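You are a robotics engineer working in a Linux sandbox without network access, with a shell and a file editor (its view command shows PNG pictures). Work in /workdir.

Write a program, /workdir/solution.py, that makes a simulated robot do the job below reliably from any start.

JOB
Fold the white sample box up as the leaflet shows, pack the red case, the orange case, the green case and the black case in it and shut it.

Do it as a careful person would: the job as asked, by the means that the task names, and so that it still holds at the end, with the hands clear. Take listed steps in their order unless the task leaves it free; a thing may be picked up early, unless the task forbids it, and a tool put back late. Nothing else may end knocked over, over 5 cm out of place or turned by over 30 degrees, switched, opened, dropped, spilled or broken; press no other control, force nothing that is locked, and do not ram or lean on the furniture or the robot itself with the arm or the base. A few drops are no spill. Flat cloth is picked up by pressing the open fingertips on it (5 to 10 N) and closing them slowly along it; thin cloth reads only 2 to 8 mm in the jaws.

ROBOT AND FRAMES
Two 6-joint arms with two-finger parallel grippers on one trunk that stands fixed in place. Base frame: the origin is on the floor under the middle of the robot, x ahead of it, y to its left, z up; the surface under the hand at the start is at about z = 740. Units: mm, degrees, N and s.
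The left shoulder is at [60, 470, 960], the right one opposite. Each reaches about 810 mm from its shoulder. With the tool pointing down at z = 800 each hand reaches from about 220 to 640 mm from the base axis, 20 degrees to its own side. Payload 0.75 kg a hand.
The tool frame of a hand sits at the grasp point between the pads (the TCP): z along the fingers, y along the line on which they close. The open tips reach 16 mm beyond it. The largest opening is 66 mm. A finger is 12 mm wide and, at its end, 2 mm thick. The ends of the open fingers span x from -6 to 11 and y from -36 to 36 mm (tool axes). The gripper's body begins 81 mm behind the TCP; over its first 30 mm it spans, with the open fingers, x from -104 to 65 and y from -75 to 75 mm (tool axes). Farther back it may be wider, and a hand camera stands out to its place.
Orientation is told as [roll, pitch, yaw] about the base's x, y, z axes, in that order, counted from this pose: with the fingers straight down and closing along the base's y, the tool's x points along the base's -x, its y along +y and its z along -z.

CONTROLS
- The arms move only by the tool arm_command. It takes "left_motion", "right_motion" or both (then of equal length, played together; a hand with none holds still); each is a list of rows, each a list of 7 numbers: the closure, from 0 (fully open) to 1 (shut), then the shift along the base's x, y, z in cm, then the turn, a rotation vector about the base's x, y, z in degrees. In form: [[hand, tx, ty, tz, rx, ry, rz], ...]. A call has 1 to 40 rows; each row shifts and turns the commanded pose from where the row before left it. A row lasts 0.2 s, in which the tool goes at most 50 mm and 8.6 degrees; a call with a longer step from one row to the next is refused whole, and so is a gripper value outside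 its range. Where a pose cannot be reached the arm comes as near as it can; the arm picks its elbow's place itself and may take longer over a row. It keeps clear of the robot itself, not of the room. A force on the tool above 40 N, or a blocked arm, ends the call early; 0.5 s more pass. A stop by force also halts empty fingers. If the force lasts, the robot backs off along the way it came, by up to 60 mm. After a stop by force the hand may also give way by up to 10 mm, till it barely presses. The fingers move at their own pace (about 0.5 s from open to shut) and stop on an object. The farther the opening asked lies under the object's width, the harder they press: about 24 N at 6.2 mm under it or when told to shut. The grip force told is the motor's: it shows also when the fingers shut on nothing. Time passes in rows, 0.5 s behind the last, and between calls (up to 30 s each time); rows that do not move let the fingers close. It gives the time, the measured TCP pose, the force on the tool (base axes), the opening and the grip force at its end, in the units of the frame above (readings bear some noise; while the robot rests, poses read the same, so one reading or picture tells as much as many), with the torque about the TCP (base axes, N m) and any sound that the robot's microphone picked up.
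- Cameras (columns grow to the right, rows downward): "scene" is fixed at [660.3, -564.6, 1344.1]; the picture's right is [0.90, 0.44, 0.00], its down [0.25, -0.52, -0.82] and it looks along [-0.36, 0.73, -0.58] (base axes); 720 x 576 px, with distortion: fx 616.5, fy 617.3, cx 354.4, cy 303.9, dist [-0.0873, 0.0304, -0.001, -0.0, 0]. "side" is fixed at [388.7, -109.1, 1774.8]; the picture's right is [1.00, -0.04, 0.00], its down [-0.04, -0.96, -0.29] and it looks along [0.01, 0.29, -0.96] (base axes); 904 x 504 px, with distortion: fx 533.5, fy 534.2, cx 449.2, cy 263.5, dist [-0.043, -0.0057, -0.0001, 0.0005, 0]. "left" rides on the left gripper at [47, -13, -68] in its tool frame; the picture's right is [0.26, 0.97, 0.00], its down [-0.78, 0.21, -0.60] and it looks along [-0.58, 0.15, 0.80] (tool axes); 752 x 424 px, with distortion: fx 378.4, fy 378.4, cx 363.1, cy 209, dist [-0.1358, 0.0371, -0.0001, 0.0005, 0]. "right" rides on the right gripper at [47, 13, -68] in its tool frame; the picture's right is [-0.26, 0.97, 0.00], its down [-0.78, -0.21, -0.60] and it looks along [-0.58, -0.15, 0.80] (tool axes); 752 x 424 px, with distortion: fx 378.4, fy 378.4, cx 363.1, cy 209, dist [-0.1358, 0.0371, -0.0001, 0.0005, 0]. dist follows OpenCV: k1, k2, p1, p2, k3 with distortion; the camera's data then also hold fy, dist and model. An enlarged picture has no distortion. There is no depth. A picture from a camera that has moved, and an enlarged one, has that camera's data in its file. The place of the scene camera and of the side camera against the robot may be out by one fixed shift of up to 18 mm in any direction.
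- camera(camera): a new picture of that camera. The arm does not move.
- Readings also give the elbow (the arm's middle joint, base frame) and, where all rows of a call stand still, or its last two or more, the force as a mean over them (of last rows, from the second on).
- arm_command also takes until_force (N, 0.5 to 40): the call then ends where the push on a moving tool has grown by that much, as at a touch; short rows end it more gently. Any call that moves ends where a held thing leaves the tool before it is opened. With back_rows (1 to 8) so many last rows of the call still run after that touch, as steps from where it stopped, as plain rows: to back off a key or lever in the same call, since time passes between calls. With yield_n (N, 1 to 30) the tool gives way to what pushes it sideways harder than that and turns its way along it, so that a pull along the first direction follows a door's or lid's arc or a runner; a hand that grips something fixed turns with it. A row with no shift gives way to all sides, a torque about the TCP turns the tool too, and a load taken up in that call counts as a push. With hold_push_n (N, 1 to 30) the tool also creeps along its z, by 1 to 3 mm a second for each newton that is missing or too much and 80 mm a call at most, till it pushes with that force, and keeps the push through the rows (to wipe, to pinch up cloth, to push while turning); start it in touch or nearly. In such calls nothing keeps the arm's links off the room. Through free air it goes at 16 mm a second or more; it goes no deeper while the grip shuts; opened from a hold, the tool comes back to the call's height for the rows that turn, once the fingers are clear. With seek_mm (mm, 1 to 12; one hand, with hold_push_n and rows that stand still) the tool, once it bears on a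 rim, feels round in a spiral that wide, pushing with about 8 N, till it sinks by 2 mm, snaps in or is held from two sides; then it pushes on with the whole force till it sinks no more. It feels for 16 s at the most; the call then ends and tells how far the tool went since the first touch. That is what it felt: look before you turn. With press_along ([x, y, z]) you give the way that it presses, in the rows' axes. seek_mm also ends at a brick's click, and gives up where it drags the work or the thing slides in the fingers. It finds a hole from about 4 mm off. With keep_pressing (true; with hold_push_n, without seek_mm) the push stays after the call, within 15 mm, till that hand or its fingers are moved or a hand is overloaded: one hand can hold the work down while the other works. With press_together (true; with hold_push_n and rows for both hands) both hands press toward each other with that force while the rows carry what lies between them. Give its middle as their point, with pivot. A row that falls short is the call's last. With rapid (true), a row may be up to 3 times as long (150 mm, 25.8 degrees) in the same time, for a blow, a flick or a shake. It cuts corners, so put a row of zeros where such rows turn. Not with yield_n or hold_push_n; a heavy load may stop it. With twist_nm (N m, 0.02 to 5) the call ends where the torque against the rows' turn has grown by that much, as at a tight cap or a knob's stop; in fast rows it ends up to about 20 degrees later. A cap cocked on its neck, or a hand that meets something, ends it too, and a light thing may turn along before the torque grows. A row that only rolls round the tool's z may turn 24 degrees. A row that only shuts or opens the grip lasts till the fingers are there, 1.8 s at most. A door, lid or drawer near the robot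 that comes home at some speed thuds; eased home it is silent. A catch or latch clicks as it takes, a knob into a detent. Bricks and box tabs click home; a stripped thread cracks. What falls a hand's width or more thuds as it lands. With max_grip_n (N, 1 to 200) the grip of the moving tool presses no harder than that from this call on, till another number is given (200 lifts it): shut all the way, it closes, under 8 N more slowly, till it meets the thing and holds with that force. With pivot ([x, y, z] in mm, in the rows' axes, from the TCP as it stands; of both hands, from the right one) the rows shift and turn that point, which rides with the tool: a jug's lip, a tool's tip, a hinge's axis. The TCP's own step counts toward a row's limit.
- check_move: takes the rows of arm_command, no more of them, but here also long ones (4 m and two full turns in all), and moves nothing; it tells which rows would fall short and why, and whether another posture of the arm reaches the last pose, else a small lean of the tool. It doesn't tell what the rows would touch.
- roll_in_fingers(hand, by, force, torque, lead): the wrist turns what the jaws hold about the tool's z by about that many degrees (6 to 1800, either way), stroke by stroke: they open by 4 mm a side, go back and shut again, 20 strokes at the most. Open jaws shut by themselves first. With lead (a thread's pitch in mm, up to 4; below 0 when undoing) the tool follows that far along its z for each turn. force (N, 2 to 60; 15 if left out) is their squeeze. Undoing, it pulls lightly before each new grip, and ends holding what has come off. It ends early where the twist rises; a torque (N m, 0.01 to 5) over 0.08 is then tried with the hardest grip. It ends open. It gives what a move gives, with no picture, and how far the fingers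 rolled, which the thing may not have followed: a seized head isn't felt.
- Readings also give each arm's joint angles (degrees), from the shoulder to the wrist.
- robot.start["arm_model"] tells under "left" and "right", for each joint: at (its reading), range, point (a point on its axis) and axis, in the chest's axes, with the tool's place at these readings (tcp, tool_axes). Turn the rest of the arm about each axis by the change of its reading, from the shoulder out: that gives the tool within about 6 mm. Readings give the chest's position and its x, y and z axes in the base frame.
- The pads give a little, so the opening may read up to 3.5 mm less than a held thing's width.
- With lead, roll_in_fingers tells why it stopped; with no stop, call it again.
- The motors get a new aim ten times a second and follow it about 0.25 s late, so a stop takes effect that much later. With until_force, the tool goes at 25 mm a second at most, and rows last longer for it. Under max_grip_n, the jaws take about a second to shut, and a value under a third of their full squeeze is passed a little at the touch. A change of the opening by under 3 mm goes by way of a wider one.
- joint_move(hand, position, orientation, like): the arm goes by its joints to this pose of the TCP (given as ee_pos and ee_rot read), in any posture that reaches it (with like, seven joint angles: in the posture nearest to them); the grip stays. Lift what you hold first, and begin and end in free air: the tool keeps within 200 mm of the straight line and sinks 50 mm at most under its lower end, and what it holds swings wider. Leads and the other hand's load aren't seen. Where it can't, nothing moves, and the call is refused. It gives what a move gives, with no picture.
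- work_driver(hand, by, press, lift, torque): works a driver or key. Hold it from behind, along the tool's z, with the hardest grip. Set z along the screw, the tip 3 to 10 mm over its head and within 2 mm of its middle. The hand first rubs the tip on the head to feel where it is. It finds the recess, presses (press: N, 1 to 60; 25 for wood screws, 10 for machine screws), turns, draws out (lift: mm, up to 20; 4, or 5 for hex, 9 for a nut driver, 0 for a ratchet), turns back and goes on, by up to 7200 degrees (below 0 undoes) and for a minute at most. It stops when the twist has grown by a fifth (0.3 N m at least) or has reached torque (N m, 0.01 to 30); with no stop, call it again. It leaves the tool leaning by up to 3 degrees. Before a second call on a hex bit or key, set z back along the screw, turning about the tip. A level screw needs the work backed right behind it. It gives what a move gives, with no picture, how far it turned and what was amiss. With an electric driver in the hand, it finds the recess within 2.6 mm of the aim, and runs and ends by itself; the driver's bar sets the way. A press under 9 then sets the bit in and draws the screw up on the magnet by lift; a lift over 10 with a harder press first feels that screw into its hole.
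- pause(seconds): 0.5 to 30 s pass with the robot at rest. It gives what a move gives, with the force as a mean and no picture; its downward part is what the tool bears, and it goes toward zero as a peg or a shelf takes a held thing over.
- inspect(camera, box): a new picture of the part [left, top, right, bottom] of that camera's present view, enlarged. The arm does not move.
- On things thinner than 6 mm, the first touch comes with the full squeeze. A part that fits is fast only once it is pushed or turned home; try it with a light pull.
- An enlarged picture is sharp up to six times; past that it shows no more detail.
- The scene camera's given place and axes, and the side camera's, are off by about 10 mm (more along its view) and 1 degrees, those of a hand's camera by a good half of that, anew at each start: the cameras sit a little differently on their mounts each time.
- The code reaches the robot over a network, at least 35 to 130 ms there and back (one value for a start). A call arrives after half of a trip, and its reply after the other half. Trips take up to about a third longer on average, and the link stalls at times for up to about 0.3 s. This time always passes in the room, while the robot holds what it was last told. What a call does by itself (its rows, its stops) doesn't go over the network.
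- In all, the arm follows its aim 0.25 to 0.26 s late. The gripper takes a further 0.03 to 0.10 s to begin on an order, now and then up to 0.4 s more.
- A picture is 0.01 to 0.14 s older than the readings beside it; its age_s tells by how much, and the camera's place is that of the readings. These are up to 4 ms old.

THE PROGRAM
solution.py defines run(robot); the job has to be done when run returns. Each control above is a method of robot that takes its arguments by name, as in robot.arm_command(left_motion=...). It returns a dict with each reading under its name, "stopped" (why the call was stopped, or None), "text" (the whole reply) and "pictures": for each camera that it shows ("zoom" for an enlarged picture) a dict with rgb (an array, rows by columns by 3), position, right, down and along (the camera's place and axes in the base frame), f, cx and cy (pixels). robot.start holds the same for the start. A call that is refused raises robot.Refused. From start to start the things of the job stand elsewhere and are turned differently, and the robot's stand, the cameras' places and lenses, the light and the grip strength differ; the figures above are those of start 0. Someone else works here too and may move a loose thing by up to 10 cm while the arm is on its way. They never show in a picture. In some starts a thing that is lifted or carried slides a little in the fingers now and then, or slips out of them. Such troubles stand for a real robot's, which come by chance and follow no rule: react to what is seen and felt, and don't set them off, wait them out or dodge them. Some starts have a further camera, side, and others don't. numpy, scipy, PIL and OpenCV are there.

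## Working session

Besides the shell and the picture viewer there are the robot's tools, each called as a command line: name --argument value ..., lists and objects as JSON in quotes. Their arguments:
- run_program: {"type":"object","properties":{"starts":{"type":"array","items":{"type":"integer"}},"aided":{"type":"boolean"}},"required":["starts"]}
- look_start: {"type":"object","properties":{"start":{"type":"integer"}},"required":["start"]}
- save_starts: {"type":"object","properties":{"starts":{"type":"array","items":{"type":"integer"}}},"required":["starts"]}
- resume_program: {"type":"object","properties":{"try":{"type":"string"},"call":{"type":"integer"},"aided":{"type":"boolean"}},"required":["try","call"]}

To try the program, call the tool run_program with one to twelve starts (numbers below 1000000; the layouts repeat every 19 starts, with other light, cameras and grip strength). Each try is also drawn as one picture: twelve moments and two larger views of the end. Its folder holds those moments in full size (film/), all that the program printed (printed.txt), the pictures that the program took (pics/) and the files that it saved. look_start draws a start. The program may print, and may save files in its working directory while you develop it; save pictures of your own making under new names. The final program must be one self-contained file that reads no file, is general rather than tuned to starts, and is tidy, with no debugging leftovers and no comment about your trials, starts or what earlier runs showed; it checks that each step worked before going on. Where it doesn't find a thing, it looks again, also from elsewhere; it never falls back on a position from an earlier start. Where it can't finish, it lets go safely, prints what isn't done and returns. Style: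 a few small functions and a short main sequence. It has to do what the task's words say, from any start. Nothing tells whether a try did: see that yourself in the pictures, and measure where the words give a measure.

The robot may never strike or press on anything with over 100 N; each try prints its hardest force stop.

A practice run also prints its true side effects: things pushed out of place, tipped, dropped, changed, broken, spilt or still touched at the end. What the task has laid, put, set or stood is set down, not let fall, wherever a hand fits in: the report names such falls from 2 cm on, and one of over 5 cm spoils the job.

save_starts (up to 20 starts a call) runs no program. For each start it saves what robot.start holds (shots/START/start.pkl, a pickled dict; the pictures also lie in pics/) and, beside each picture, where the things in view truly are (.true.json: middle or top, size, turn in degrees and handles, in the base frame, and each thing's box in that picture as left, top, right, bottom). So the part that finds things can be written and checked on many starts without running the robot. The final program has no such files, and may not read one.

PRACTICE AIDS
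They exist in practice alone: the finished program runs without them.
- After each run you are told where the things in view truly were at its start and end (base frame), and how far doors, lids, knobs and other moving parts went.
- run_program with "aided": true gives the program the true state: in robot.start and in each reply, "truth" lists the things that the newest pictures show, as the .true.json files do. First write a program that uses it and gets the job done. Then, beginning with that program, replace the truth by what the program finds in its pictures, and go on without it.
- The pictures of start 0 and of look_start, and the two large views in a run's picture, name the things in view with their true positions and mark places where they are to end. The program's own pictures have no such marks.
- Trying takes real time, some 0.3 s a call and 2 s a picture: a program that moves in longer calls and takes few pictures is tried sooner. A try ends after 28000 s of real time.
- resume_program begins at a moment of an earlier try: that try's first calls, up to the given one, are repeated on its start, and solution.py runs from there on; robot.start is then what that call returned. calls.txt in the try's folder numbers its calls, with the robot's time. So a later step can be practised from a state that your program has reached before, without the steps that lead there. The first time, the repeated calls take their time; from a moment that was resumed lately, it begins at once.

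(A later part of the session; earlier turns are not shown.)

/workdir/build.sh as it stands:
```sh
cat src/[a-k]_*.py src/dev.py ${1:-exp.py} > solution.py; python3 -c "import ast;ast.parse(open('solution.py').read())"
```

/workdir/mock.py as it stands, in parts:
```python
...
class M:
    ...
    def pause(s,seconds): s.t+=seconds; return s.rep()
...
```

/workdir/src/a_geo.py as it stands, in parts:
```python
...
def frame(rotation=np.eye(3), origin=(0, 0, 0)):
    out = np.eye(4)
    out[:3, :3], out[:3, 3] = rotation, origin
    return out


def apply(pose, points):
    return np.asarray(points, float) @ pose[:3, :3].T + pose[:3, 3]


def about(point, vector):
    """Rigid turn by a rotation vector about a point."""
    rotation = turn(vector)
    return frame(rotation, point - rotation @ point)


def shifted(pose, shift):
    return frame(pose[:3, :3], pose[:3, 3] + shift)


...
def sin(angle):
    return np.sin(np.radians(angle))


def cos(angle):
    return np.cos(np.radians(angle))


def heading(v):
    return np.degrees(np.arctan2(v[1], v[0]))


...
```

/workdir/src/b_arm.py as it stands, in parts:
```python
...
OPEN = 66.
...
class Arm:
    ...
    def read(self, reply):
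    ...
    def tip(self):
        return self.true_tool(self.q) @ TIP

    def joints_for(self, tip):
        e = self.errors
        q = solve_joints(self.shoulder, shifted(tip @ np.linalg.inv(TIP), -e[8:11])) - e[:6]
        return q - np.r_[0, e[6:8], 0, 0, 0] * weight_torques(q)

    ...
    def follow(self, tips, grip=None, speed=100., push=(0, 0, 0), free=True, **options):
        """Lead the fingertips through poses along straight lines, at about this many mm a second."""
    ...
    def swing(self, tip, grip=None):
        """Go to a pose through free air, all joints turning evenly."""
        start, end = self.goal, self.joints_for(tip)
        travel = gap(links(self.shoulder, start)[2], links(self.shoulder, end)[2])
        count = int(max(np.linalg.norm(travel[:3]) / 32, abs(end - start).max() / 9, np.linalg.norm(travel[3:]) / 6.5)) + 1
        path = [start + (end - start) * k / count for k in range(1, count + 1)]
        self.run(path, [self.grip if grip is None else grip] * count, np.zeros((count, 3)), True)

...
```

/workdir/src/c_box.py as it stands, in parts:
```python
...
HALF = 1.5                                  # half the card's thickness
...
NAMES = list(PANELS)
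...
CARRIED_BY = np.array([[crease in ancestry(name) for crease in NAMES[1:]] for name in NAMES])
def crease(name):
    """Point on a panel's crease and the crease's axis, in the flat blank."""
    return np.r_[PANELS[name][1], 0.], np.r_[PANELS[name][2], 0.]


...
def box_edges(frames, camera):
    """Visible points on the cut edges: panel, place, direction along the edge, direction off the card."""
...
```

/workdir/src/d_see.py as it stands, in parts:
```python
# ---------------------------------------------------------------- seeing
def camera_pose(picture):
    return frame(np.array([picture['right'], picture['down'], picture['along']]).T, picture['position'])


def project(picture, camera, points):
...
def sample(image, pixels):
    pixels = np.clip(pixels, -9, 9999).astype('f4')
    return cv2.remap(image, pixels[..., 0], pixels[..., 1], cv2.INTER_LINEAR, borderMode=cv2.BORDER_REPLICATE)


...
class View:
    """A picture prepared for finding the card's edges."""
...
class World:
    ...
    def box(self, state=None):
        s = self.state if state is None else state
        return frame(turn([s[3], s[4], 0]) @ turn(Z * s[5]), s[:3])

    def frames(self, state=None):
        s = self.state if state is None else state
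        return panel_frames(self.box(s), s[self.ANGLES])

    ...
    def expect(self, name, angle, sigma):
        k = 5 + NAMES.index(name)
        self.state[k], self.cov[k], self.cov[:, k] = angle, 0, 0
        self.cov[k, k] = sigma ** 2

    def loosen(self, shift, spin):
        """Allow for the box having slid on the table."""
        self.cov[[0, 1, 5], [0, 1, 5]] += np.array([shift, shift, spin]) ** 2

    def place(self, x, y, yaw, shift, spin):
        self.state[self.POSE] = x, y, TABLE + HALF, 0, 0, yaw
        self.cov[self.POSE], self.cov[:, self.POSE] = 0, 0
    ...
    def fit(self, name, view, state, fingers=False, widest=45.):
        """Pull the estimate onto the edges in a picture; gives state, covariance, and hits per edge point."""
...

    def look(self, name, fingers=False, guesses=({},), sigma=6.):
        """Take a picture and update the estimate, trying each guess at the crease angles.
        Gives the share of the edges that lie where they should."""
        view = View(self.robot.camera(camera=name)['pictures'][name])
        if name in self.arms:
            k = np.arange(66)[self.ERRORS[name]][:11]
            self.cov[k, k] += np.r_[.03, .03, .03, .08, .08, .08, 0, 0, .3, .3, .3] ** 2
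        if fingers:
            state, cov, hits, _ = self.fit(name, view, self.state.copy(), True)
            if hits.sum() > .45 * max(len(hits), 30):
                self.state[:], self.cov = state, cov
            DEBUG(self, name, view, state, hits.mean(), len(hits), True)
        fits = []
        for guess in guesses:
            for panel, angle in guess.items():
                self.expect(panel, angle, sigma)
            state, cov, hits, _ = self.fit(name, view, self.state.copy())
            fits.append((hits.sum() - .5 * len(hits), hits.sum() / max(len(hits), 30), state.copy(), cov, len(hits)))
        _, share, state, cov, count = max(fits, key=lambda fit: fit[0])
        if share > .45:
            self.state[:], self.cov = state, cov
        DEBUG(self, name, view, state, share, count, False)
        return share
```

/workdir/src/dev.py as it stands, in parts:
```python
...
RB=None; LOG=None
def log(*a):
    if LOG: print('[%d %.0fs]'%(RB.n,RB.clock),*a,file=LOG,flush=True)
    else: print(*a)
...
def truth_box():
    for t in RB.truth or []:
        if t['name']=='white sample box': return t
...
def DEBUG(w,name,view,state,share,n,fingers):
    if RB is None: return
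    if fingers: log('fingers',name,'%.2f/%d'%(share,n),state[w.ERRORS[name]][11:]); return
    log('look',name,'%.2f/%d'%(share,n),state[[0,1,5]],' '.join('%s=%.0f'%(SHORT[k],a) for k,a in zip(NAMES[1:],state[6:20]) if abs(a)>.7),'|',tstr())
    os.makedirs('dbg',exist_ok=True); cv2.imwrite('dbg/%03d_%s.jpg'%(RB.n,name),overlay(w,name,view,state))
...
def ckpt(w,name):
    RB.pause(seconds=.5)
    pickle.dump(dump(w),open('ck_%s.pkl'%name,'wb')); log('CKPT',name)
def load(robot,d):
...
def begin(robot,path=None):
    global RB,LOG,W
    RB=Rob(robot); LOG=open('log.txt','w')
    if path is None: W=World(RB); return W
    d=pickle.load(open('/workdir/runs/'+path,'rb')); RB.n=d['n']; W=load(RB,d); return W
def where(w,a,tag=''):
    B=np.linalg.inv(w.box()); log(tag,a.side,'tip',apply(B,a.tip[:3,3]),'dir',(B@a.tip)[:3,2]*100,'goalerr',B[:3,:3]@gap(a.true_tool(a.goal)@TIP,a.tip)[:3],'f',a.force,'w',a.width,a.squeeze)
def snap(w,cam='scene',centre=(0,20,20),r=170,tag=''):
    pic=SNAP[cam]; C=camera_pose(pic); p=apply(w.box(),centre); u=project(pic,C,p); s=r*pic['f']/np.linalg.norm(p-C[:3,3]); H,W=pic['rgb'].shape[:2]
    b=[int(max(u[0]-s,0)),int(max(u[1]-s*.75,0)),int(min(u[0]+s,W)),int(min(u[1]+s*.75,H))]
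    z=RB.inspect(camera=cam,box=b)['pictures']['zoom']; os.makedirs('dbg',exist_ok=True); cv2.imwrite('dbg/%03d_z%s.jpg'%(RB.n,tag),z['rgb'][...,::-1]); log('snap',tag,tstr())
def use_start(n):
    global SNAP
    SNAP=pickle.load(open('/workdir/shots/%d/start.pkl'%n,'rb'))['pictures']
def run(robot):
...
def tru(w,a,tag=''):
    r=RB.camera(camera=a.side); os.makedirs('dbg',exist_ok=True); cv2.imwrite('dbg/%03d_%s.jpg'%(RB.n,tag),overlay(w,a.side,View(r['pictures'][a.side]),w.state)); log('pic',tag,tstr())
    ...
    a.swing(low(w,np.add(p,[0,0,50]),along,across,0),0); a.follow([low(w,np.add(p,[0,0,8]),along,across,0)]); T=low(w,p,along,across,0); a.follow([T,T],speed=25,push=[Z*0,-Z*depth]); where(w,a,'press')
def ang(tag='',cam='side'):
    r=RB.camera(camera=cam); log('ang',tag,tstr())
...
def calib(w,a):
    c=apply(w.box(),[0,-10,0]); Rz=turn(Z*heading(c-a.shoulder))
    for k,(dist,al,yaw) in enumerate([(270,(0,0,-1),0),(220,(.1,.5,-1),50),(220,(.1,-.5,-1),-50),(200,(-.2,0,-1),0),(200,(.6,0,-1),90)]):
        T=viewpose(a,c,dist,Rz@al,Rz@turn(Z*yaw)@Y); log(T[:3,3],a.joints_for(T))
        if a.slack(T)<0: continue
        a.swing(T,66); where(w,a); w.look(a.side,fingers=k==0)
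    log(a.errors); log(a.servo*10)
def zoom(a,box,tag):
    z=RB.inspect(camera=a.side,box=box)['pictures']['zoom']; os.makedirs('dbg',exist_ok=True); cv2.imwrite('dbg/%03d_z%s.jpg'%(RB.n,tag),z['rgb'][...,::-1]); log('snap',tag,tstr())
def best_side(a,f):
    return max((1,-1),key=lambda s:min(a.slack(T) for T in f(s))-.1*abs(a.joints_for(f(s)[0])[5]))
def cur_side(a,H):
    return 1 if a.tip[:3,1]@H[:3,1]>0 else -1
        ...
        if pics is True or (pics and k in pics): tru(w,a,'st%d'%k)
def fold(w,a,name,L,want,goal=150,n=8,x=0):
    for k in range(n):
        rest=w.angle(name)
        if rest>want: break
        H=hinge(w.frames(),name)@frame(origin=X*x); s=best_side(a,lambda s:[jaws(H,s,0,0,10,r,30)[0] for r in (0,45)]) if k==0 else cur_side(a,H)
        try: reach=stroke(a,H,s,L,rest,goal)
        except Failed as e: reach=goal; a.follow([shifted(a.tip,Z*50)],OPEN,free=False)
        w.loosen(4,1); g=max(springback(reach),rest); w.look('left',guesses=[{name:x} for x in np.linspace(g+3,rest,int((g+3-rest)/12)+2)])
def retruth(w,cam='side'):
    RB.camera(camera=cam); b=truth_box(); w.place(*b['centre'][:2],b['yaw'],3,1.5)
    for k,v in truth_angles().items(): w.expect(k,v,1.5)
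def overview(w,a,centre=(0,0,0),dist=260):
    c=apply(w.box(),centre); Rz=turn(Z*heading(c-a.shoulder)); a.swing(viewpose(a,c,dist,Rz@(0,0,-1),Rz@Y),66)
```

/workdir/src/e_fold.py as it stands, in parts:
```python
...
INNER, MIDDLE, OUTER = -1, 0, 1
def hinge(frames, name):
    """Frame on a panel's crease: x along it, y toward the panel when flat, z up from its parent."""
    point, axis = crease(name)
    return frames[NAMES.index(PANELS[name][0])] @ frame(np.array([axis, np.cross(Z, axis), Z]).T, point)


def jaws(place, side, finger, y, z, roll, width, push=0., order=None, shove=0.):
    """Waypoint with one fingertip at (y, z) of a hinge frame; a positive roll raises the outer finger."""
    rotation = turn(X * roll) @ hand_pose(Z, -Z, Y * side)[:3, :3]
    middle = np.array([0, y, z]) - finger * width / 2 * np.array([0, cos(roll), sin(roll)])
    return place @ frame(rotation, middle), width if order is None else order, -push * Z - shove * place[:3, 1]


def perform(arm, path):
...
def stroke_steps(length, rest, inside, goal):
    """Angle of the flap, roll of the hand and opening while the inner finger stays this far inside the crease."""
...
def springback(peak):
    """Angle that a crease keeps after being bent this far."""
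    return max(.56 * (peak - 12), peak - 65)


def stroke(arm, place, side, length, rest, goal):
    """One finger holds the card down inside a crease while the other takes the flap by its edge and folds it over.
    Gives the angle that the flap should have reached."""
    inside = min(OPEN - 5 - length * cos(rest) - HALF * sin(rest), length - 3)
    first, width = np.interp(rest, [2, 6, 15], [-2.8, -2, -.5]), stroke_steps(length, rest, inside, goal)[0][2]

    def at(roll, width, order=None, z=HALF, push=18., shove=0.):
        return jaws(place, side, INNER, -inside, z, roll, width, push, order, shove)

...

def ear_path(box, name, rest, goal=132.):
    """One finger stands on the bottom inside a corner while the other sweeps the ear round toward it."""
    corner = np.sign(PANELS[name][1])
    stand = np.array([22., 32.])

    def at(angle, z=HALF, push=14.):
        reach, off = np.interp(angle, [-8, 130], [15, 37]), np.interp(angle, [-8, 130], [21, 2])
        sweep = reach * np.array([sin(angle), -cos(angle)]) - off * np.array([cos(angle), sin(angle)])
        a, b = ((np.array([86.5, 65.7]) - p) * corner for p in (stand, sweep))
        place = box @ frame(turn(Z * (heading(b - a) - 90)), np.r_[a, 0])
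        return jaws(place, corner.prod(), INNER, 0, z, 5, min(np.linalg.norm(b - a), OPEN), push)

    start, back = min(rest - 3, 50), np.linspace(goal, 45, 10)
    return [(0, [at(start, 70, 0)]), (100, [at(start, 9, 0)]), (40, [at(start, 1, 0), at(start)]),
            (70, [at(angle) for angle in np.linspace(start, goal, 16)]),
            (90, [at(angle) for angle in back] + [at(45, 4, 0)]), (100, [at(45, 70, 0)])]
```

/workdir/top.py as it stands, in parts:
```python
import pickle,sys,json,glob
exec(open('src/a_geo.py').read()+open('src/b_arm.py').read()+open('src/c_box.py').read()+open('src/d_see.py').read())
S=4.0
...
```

View /workdir/v/m.png

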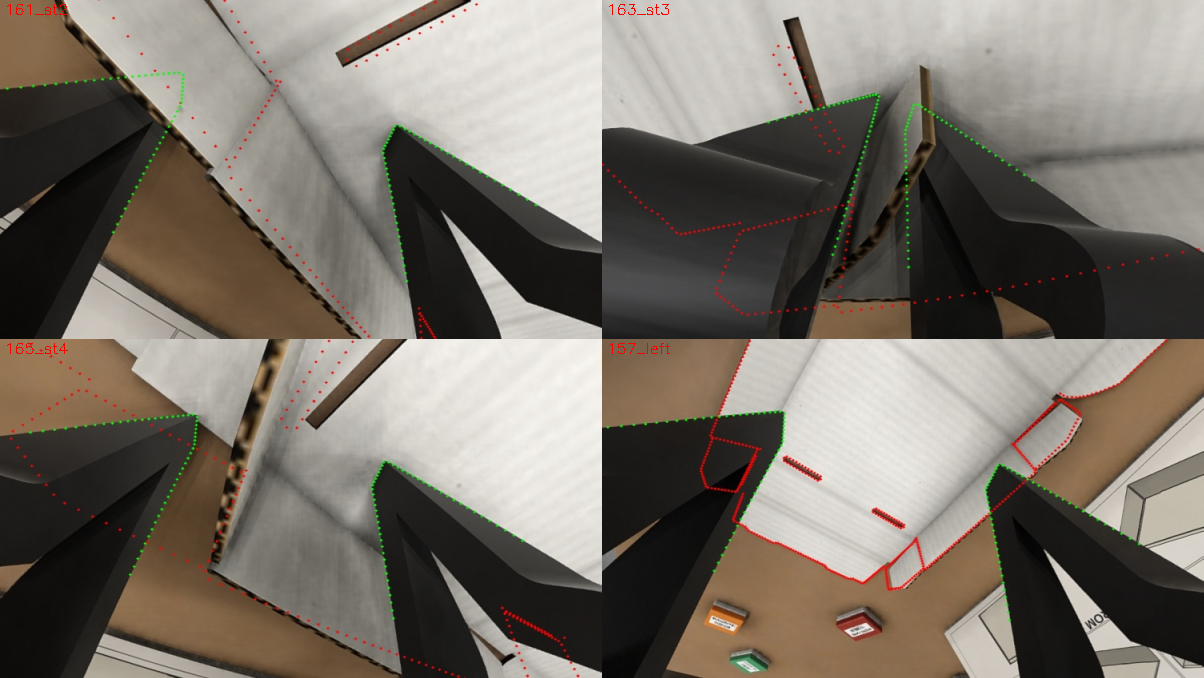

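```bash
cd /workdir && python3 - <<'E'
import re
s=open('src/d_see.py').read()
s=s.replace('''        self.cov[[0, 1, 5], [0, 1, 5]] += np.array([shift, shift, spin]) ** 2
''','''        self.cov[[0, 1, 5], [0, 1, 5]] += np.array([shift, shift, spin]) ** 2
        k = 6 + np.flatnonzero(CARRIED_BY[1:] @ (abs(self.state[self.ANGLES]) > 3))
        self.cov[k, k] += 1.5 ** 2
''')
a=s.index('    def look(self')
s=s[:a]+'''    def search(self, name, view, shift, spin):
        """The few poses of the box, this near to the present one, whose edges best match the picture."""
        camera = self.camera(name, view.picture)
        _, points, _, outward = (part[::2] for part in box_edges(self.frames(), camera))
        shifts = np.stack(np.meshgrid(*[np.arange(-shift, shift + 1, 4.)] * 2, [0.]), -1).reshape(-1, 1, 3)
        found = []
        for yaw in np.arange(-spin, spin + 1, 2.):
            turned = about(self.state[:3], Z * yaw)
            inner, outer = (project(view.picture, camera, apply(turned, points + outward * d) + shifts) for d in (-3, 3))
            clear = view.inside(outer) & (sample(view.robot, outer) == 0)
            score = ((np.clip(sample(view.white, inner) - sample(view.white, outer), 0, .25) - .08) * clear).sum(1)
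            found.append((score.max(), yaw, *shifts[score.argmax(), 0, :2]))
        peaks = [f for k, f in enumerate(found) if f == max(found[max(k - 2, 0):k + 3])]
        return [self.state + np.r_[x, y, 0, 0, 0, yaw, np.zeros(60)] for _, yaw, x, y in sorted(peaks)[-2:]]

    def look(self, name, fingers=False, guesses=({},), sigma=6., wide=None):
        """Take a picture and update the estimate, trying each guess at the crease angles.
        Gives the share of the edges that lie where they should."""
        view = View(self.robot.camera(camera=name)['pictures'][name])
        if name in self.arms:
            k = np.arange(66)[self.ERRORS[name]][:11]
            self.cov[k, k] += np.r_[.03, .03, .03, .08, .08, .08, 0, 0, .3, .3, .3] ** 2
        if fingers:
            state, cov, hits, _ = self.fit(name, view, self.state.copy(), True)
            if hits.sum() > .45 * max(len(hits), 30):
                self.state[:], self.cov = state, cov
            DEBUG(self, name, view, state, hits.mean(), len(hits), True)
        if wide:
            self.loosen(wide[0] / 2, wide[1] / 2)
        fits = []
        for guess in guesses:
            for panel, angle in guess.items():
                self.expect(panel, angle, sigma)
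            for start in self.search(name, view, *wide) if wide else [self.state.copy()]:
                state, cov, hits, _ = self.fit(name, view, start, widest=20 if wide else 45)
                fits.append((hits.sum() - .5 * len(hits), hits.sum() / max(len(hits), 30), state.copy(), cov, len(hits)))
        _, share, state, cov, count = max(fits, key=lambda fit: fit[0])
        if share > SURE:
            self.state[:], self.cov = state, cov
        DEBUG(self, name, view, state, share, count, False)
        return share > SURE
'''
s=s.replace('''def camera_pose(picture):''','''SURE = .55                                  # share of the box's edges that a picture must confirm


def camera_pose(picture):''')
open('src/d_see.py','w').write(s)

s=open('src/e_fold.py').read()
a=s.index('def stroke(arm'); b=s.index('def ear_path')
s=s[:a]+'''def between(place, side, inner, outer, push=0., load=0.):
    """Waypoint with the two fingertips at these (y, z) of a hinge frame."""
    span = np.subtract(outer, inner)
    width = min(np.linalg.norm(span), OPEN)
    return jaws(place, side, INNER, *inner, heading(span), width, push, max(width - load, 0))


def stroke(arm, place, side, length, rest, goal, hold=0):
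    """One finger holds the card down inside a crease while the other takes the flap by its edge and folds it over.
    Gives the angle that the flap should have reached."""
    inside = min(OPEN - 5 - length * cos(rest) - HALF * sin(rest), length - 3)
    first, width = np.interp(rest, [2, 6, 15], [-2.8, -2, -.5]), stroke_steps(length, rest, inside, 180)[0][2]
    flat = rest < 8

    def at(roll, width, order=None, z=HALF, push=18. if flat else 15., shove=0.):
        return jaws(place, side, INNER, -inside, z, roll, width, push, order, shove)

    perform(arm, [(0, [at(first, OPEN, z=60, push=0)]), (100, [at(first, OPEN, z=9, push=0)]),
                  (40, [at(first, OPEN, z=1, push=0), at(first, OPEN, z=1, push=13)])])
    if rest < 35:
        for extra in (5, 8.5, 12):
            perform(arm, [(40, [at(first, width + 4 - extra / 2, width - extra, push=13 + extra / 4)])])
            if arm.squeeze > (10 if flat else 4):
                break
        held = apply(np.linalg.inv(place), arm.tip[:3, 3])[1] - arm.width / 2
        inside -= np.clip(width - arm.width + .5, -3, 6)
        place = place @ frame(origin=Y * (held + inside))
    steps = [step for step in stroke_steps(length, rest, inside, goal) if step[1] <= (25 if flat else 45)]
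    if rest < 35:
        for first, last in [(k, k + 1) for k in range(5)] if flat else [(0, 4), (4, 9)]:
            part, order = steps[first:last + 1], arm.width - steps[min(first, len(steps) - 1)][2] - 6
            if part[1:]:
                perform(arm, [(20 if flat else 40, [at(r, w, min(w + order, arm.grip), shove=3) for _, r, w in part[1:]])])
                log('    r%.0f'%part[-1][1],arm.width,arm.squeeze,'plan %.1f'%part[-1][2],np.linalg.norm(arm.force).round())
            if flat and arm.squeeze < 1:
                steps = steps[:last + 1]
                break
    else:
        preload = np.interp([angle - roll for angle, roll, _ in steps], [30, 60], [5, 2])
        perform(arm, [(55, [at(r, w, min(w - load, arm.grip)) for (_, r, w), load in zip(steps, preload)])])
    peak = steps[-1][0]
    if hold:
        arm.robot.pause(seconds=hold)
    log('  peak',arm.width,arm.squeeze,'planned %.0f d=%.0f'%(peak,inside),np.linalg.norm(arm.force).round())
    back = [step for step in steps[::-1] if step[0] > max(springback(peak), rest) - 4]
    _, roll, width = back[-1]
    perform(arm, [(90, [at(*steps[-1][1:], arm.grip, push=9)] + [at(r, w, push=9) for _, r, w in back] +
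                   [at(roll, width, z=4, push=0), at(roll, min(width + 12, OPEN), z=5, push=0)]),
                  (100, [at(min(roll, 25), OPEN, z=60, push=0)])])
    return peak


def sweep(arm, place, side, length, rest, goal, thick=HALF, hold=0):
    """Fold a flap that already stands right over, the outer fingertip circling the crease."""
    inner = (-min(length + 4, OPEN - 3 - length * cos(rest) - thick), HALF)

    def at(angle, push=14.):
        radius, off = np.interp(angle, [rest, 100, 180], [12, 26, 28]), np.interp(angle, [rest, 100], [12, thick + .5])
        return between(place, side, inner, radius * np.array([cos(angle), sin(angle)]) +
                       off * np.array([sin(angle), -cos(angle)]), push)

    def open_at(z, push=0.):
        return jaws(place, side, INNER, inner[0], z, 1, OPEN, push)

    perform(arm, [(0, [open_at(70)]), (100, [open_at(9)]), (40, [open_at(1), open_at(1, 13)]),
                  (55, [at(angle) for angle in np.linspace(rest + 10, goal, 14)])])
    log('  sweep',arm.width,arm.squeeze,np.linalg.norm(arm.force).round(),'d %.0f'%inner[0])
    if hold:
        arm.robot.pause(seconds=hold)
    perform(arm, [(90, [at(angle, 9) for angle in np.linspace(goal, 85, 8)] + [jaws(place, side, INNER, inner[0], 5, 15, OPEN)]),
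                  (100, [jaws(place, side, INNER, inner[0], 70, 10, OPEN)])])


def roll_path(place, side):
    """The inner finger turns the inner wall over the ears and down while the outer one backs the front wall."""
    tips = [((-7, 72), (34, 38), 0), ((-9, 56), (26, 33), 3), ((-16, 46), (17, 34), 10), ((-26, 44), (7, 34), 12),
            ((-32, 40), (2, 32), 12), ((-32, 30), (2, 27), 10), ((-23, 19), (2, 19), 8), ((-15, 14), (2, 14), 5),
            ((-8.5, 9), (1.5, 9), 5)]
    return [between(place, side, *tip) for tip in tips]


'''+s[b:]
open('src/e_fold.py','w').write(s)

s=open('src/dev.py').read()
a=s.index('def fold(w'); b=s.index('def retruth')
s=s[:a]+'''def track(w,a,guesses=({},),sigma=6.,slip=(4,1.5)):
    w.loosen(*slip)
    if w.look(a.side,guesses=guesses,sigma=sigma): return
    overview(w,a)
    if not w.look(a.side,guesses=guesses,sigma=sigma,wide=(32,24)): log('LOST'); retruth(w); w.look(a.side)
def edge_of(w,name,panel,y):
    H=hinge(w.frames(),name); p=apply(np.linalg.inv(H)@w.frames()[NAMES.index(panel)],[0,y,0]); return np.hypot(*p[1:]),heading(p[1:])
def pick_side(a,H,k):
    return best_side(a,lambda s:[jaws(H,s,0,0,10,r,30)[0] for r in (0,45)]) if k==0 else cur_side(a,H)
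def guard(a,f,default):
    try: return f()
    except Failed as e: a.follow([shifted(a.tip,Z*50)],OPEN,free=False); return default
def span(g,rest,step=12): return np.linspace(g+3,rest,int((g+3-rest)/step)+2)
def fold(w,a,name,L,want,goal=150,n=9,x=0):
    for k in range(n):
        rest=w.angle(name)
        if rest>want: break
        H=hinge(w.frames(),name)@frame(origin=X*x); s=pick_side(a,H,k)
        if rest>66: guard(a,lambda:sweep(a,H,s,L,rest,goal+5),0); reach=goal+5
        else: reach=guard(a,lambda:stroke(a,H,s,L,rest,goal),goal)
        track(w,a,[{name:x} for x in span(max(springback(reach),rest),rest)])
def ears(w,a):
    for name in ('front ear+','back ear+','back ear-','front ear-'):
        for k in range(3):
            if w.angle(name)>55: break
            guard(a,lambda:perform(a,ear_path(w.box(),name,w.angle(name))),0)
            w.loosen(4,2); overview(w,a); g=[{name:x} for x in (0,35,68)]
            if not w.look(a.side,guesses=g,sigma=10,wide=(28,20)): log('LOST'); retruth(w); w.look(a.side)
def precrease(w,a):
    for k in range(9):
        L,rest=edge_of(w,'rim','inner',-159.2); total=w.angle('rim')+w.angle('inner')
        if total>84: break
        H=hinge(w.frames(),'rim'); s=pick_side(a,H,k)
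        if rest>52: guard(a,lambda:sweep(a,H,s,L,rest,180,6,hold=10),0); g=100
        else: reach=guard(a,lambda:stroke(a,H,s,L,rest,150),150); g=max(springback(reach),total)
        track(w,a,[{'rim':x*.65,'inner':x*.35} for x in span(g,total)])
def raise_front(w,a):
    for k in range(6):
        f=w.angle('front')
        if f>47: break
        L,rest=edge_of(w,'front','rim',-118.8); H=hinge(w.frames(),'front'); s=cur_side(a,H)
        reach=guard(a,lambda:stroke(a,H,s,L+1,max(rest,8.1),103,hold=15*(f>25)),100)
        track(w,a,[{'front':x} for x in span(max(springback(reach),f),f)])
def start_aided(robot):
    global SNAP
    w=begin(robot); SNAP=w.pictures={k:dict(v,rgb=v['rgb'][...,:1]) for k,v in robot.start['pictures'].items()}
    b=truth_box(); w.place(*b['centre'][:2],b['yaw'],5,1); a=w.arms['left']; calib(w,a); return w,a
'''+s[b:]
s=s.replace("    d=pickle.load(open('/workdir/runs/'+path,'rb')); RB.n=d['n']; W=load(RB,d); return W","    global SNAP\n    d=pickle.load(open('/workdir/runs/'+path,'rb')); RB.n=d['n']; W=load(RB,d); SNAP=getattr(W,'pictures',None); return W")
s=s.replace("; log(T[:3,3],a.joints_for(T))","").replace("a.swing(T,66); where(w,a); w.look","a.swing(T,66); w.look").replace("    log(a.errors); log(a.servo*10)\n","    log(a.errors)\n")
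s=s.replace("def retruth(w,cam='side'):","def retruth(w,cam='scene'):").replace("def ang(tag='',cam='side')","def ang(tag='',cam='scene')")
open('src/dev.py','w').write(s)
E
cat > exp.py <<'E'
def main(robot):
    w,a=start_aided(robot)
    fold(w,a,'side+',42.8,79); fold(w,a,'side-',42.8,79); ckpt(w,'a')
    ears(w,a); ckpt(w,'b')
    precrease(w,a); ckpt(w,'c'); raise_front(w,a); ckpt(w,'d')
    H=hinge(w.frames(),'front'); P=roll_path(H,cur_side(a,H))
    perform(a,[(0,[(shifted(P[0][0],Z*30),P[0][1],P[0][2])]),(100,P[:1])]); snap(w,centre=(0,-60,30),r=120,tag='p0')
    for k,p in enumerate(P[1:],1):
        perform(a,[(30,[p])]); where(w,a,'p%d'%k); snap(w,centre=(0,-60,30),r=120,tag='p%d'%k)
    perform(a,[(30,[between(H,cur_side(a,H),(-8.5,1.5),(1.5,1.5),10,10)])]); where(w,a,'pinch'); snap(w,centre=(0,-60,30),r=120,tag='q')
    a.follow([a.tip],30); a.follow([shifted(a.tip,Z*70)]); snap(w,centre=(0,-60,30),r=120,tag='r'); overview(w,a); tru(w,a,'end')
E
sh build.sh; cat mock.py
```

```text
"""Kinematic dry run of solution.py, to catch Python errors: python3 mock.py START"""
import sys,os,pickle,copy,numpy as np,cv2
n=int(sys.argv[1]); S=pickle.load(open('/workdir/shots/%d/start.pkl'%n,'rb')); os.makedirs('/tmp/mock',exist_ok=True); os.chdir('/tmp/mock')
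G={}; exec(compile(open('/workdir/solution.py').read(),'solution.py','exec'),G)
import json
class M:
    class Refused(Exception): pass
    def __init__(s):
        s.start=copy.copy(S); s.st={k:v for k,v in S.items() if k!='pictures'}; s.t=0; s.T={}
        s.truth=json.load(open('/workdir/shots/%d/pics/000_scene.true.json'%n))['things']; s.start['truth']=s.truth
        if len(sys.argv)>2:
            d=pickle.load(open('/workdir/runs/'+sys.argv[2],'rb'))
            for k in('left','right'): s.set(k,d['arms'][k]['aim'])
            s.start.update(s.st)
        for k in('left','right'):
            r,p,y=s.st[k+'_ee_rot']; t=G['turn']; s.T[k]=G['frame'](t(G['Z']*y)@t(G['Y']*p)@t(G['X']*r)@G['DOWN'],s.st[k+'_ee_pos'])
    def set(s,k,T):
        from scipy.spatial.transform import Rotation as R
        s.T[k]=T; s.st[k+'_ee_pos']=list(T[:3,3]); s.st[k+'_ee_rot']=list(R.from_matrix(T[:3,:3]@G['DOWN'].T).as_euler('xyz',degrees=True))
    def rep(s,**k): return dict(s.st,clock=s.t,stopped=None,text='chest axes\n',pictures={},truth=s.truth)|k
    def arm_command(s,**kw):
        for k in('left','right'):
            rows=kw.get(k+'_motion')
            if rows:
                assert 1<=len(rows)<=40; T=s.T[k]
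                for r in rows:
                    assert 0<=r[0]<=1 and np.linalg.norm(r[1:4])<=5 and np.linalg.norm(r[4:])<=8.6 and np.isfinite(r).all(),r
                    T=G['advance'](T,np.r_[np.array(r[1:4])*10,r[4:]])
                s.set(k,T); s.st[k+'_gripper_width']=min(66*(1-rows[-1][0])+3,66); s.st[k+'_gripper_force']=10.; m=len(rows)
        s.t+=.2*m+.6; return s.rep()
    def pause(s,seconds): s.t+=seconds; return s.rep()
    def camera(s,camera): return s.rep(pictures={camera:S['pictures'].get(camera,S['pictures']['scene'])})
    def inspect(s,camera,box): return s.rep(pictures={'zoom':S['pictures']['scene']})
G['World'].look=lambda s,name,fingers=False,guesses=({},),sigma=6.,**k:([s.expect(a,b,2) for a,b in guesses[0].items()],.9)[1]
G['run'](M()); L=open('log.txt').read().split('\n'); print('\n'.join(l[:160] for l in L[-int(os.environ.get('N',6)):]))
```

```bash
cd /workdir && sed -i "s/^G\['run'\](M())/G['ang']=G['ang']; G['run'](M())/" mock.py && N=70 python3 mock.py 18 | grep -v '   r[0-9]' | cut -c1-130 | tail -42
cat > /tmp/t.py <<'E'
import pickle,numpy as np,cv2,time
G={}; exec(open('/workdir/solution.py').read(),G); globals().update(G)
import json,glob
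print(sorted(glob.glob('/workdir/runs/049_start18/pics/*'))[-4:])
E
python3 /tmp/t.py
```

```text
[5 16s] [0. 0. 0. 0. 0. 0. 0. 0. 0. 0. 0. 0. 0. 0. 0. 0. 0.]
[16 33s]   peak 41.88952277663435 10.0 planned 32 d=12 1.0
[24 48s]   peak 48.24774068264499 10.0 planned 72 d=17 1.0
[30 61s]   peak 34.21133035764073 10.0 planned 117 d=26 1.0
[36 75s]   peak 23.93847308559642 10.0 planned 149 d=39 1.0
[49 97s]   peak 41.88952277663435 10.0 planned 32 d=12 1.0
[57 112s]   peak 48.24774068264499 10.0 planned 72 d=17 1.0
[63 125s]   peak 34.21133035764073 10.0 planned 117 d=26 1.0
[69 139s]   peak 23.93847308559642 10.0 planned 149 d=39 1.0
[72 146s] CKPT a
[157 417s] CKPT b
[168 434s]   peak 45.49614954927 10.0 planned 29 d=8 1.0
[176 449s]   peak 48.51572614414922 10.0 planned 64 d=12 1.0
[184 465s]   peak 39.513185894588105 10.0 planned 90 d=17 1.0
[190 478s]   peak 34.4419735710203 10.0 planned 117 d=26 1.0
[196 495s]   sweep 9.923650439071132 10.0 1.0 d -33
[200 510s] CKPT c
[206 521s]   peak 52.10328335104965 10.0 planned 60 d=12 1.0
[213 549s]   peak 42.783247960960935 10.0 planned 99 d=23 1.0
[216 555s] CKPT d
[216 555s] Traceback (most recent call last):
  File "solution.py", line 835, in run
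    try: main(robot)
         ~~~~^^^^^^^
  File "solution.py", line 931, in main
    perform(a,[(0,[(shifted(P[0][0],Z*30),P[0][1],P[0][2])]),(100,P[:1])]); snap(w,centre=(0,-60,30),r=120,tag='p0')
    ~~~~~~~^^^^^^^^^^^^^^^^^^^^^^^^^^^^^^^^^^^^^^^^^^^^^^^^^^^^^^^^^^^^^^^
  File "solution.py", line 645, in perform
    arm.swing(poses[0], widths[0])
    ~~~~~~~~~^^^^^^^^^^^^^^^^^^^^^
  File "solution.py", line 270, in swing
    self.run(path, [self.grip if grip is None else grip] * count, np.zeros((count, 3)), True)
    ~~~~~~~~^^^^^^^^^^^^^^^^^^^^^^^^^^^^^^^^^^^^^^^^^^^^^^^^^^^^^^^^^^^^^^^^^^^^^^^^^^^^^^^^^
  File "solution.py", line 253, in run
    raise Failed(f'the {self.side} arm cannot reach that far')
Failed: the left arm cannot reach that far


['/workdir/runs/049_start18/pics/200_left.json', '/workdir/runs/049_start18/pics/200_left.png', '/workdir/runs/049_start18/pics/202_left.json', '/workdir/runs/049_start18/pics/202_left.png']
```

```bash
cd /workdir && python3 - <<'E'
s=open('src/e_fold.py').read()
s=s.replace("OPEN - 3 - length * cos(rest) - thick), HALF)","OPEN - 3 - length * (cos(rest) - .1)), HALF)")
s=s.replace('''    def open_at(z, push=0.):
        return jaws(place, side, INNER, inner[0], z, 1, OPEN, push)

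    perform(arm, [(0, [open_at(70)]), (100, [open_at(9)]),''','''    def open_at(z, push=0., wide=0.):
        return jaws(place, side, INNER, inner[0] + wide, z, 1, OPEN, push)

    perform(arm, [(0, [open_at(75, wide=9)]), (100, [open_at(28, wide=9), open_at(9, wide=1)]),''')
s=s.replace("[((-7, 72), (34, 38), 0), ((-9, 56), (26, 33), 3), ((-16, 46), (17, 34), 10),","[((-7, 72), (38, 60), 0), ((-9, 56), (33, 45), 3), ((-14, 45), (22, 35), 10),")
open('src/e_fold.py','w').write(s)
s=open('src/dev.py').read()
s=s.replace("if rest>52: guard","if rest>60: guard")
open('src/dev.py','w').write(s)
E
sh build.sh;  N=30 python3 mock.py 18 | grep -v '   r[0-9]' | cut -c1-130 | tail -32
```

```text
[190 478s]   peak 34.4419735710203 10.0 planned 117 d=26 1.0
[196 493s]   peak 20.726770362370658 10.0 planned 149 d=36 1.0
[199 499s] CKPT c
[205 511s]   peak 52.16469246105987 10.0 planned 59 d=11 1.0
[212 539s]   peak 43.351914771374545 10.0 planned 102 d=21 1.0
[215 545s] CKPT d
[218 547s] snap p0 T(404 214 741 y31 t0) 
[219 549s] p1 left tip [  7.1 -82.   49.6] dir [  0.2  24.7 -96.9] goalerr [ 7.1 -1.  -0.9] f [ 0.5  0.  -0.9] w 49.57252408878007
[220 549s] snap p1 T(404 214 741 y31 t0) 
[221 550s] p2 left tip [  5.9 -72.2  32.3] dir [ -0.3  27.  -96.3] goalerr [ 5.9  0.8 -7.7] f [ 0.5  0.  -0.9] w 43.43289695261923
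[222 550s] snap p2 T(404 214 741 y31 t0) 
[223 551s] p3 left tip [  5.4 -58.2  29.4] dir [ -0.5  29.3 -95.6] goalerr [ 5.4  1.3 -9.6] f [ 0.5  0.  -0.9] w 39.4655518502953 
[224 551s] snap p3 T(404 214 741 y31 t0) 
[225 552s] p4 left tip [ -0.1 -53.4  26. ] dir [ -2.9  22.8 -97.3] goalerr [ -0.1   0.6 -10. ] f [ 0.5  0.  -0.9] w 39.46555185029
[226 552s] snap p4 T(404 214 741 y31 t0) 
[227 554s] p5 left tip [  0.2 -52.4  20.3] dir [ -2.6   9.1 -99.6] goalerr [ 0.2  1.6 -8.2] f [ 0.5  0.  -0.9] w 39.4655518502953 
[228 554s] snap p5 T(404 214 741 y31 t0) 
[229 555s] p6 left tip [  0.6 -57.1  12.5] dir [  -2.4    0.3 -100. ] goalerr [ 0.6  1.4 -6.5] f [ 0.5  0.  -0.9] w 28.0 10.0
[230 555s] snap p6 T(404 214 741 y31 t0) 
[231 556s] p7 left tip [ -4.  -64.8  10.4] dir [  -2.2   -0.4 -100. ] goalerr [-4.  -2.3 -3.6] f [ 0.5  0.  -0.9] w 20.0 10.0
[232 556s] snap p7 T(404 214 741 y31 t0) 
[233 557s] p8 left tip [ -4.  -68.    5.5] dir [  -2.2   -0.4 -100. ] goalerr [-4.  -2.5 -3.5] f [ 0.5  0.  -0.9] w 12.99999999999
[234 557s] snap p8 T(404 214 741 y31 t0) 
[235 558s] pinch left tip [ -4.9 -65.2  -6.5] dir [  -2.6    0.6 -100. ] goalerr [-4.9  0.3 -8. ] f [ 0.5  0.  -0.9] w 3.0 10.0
[236 558s] snap q T(404 214 741 y31 t0) 
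[239 561s] snap r T(404 214 741 y31 t0) 
[241 563s] pic end T(404 214 741 y31 t0) 
```

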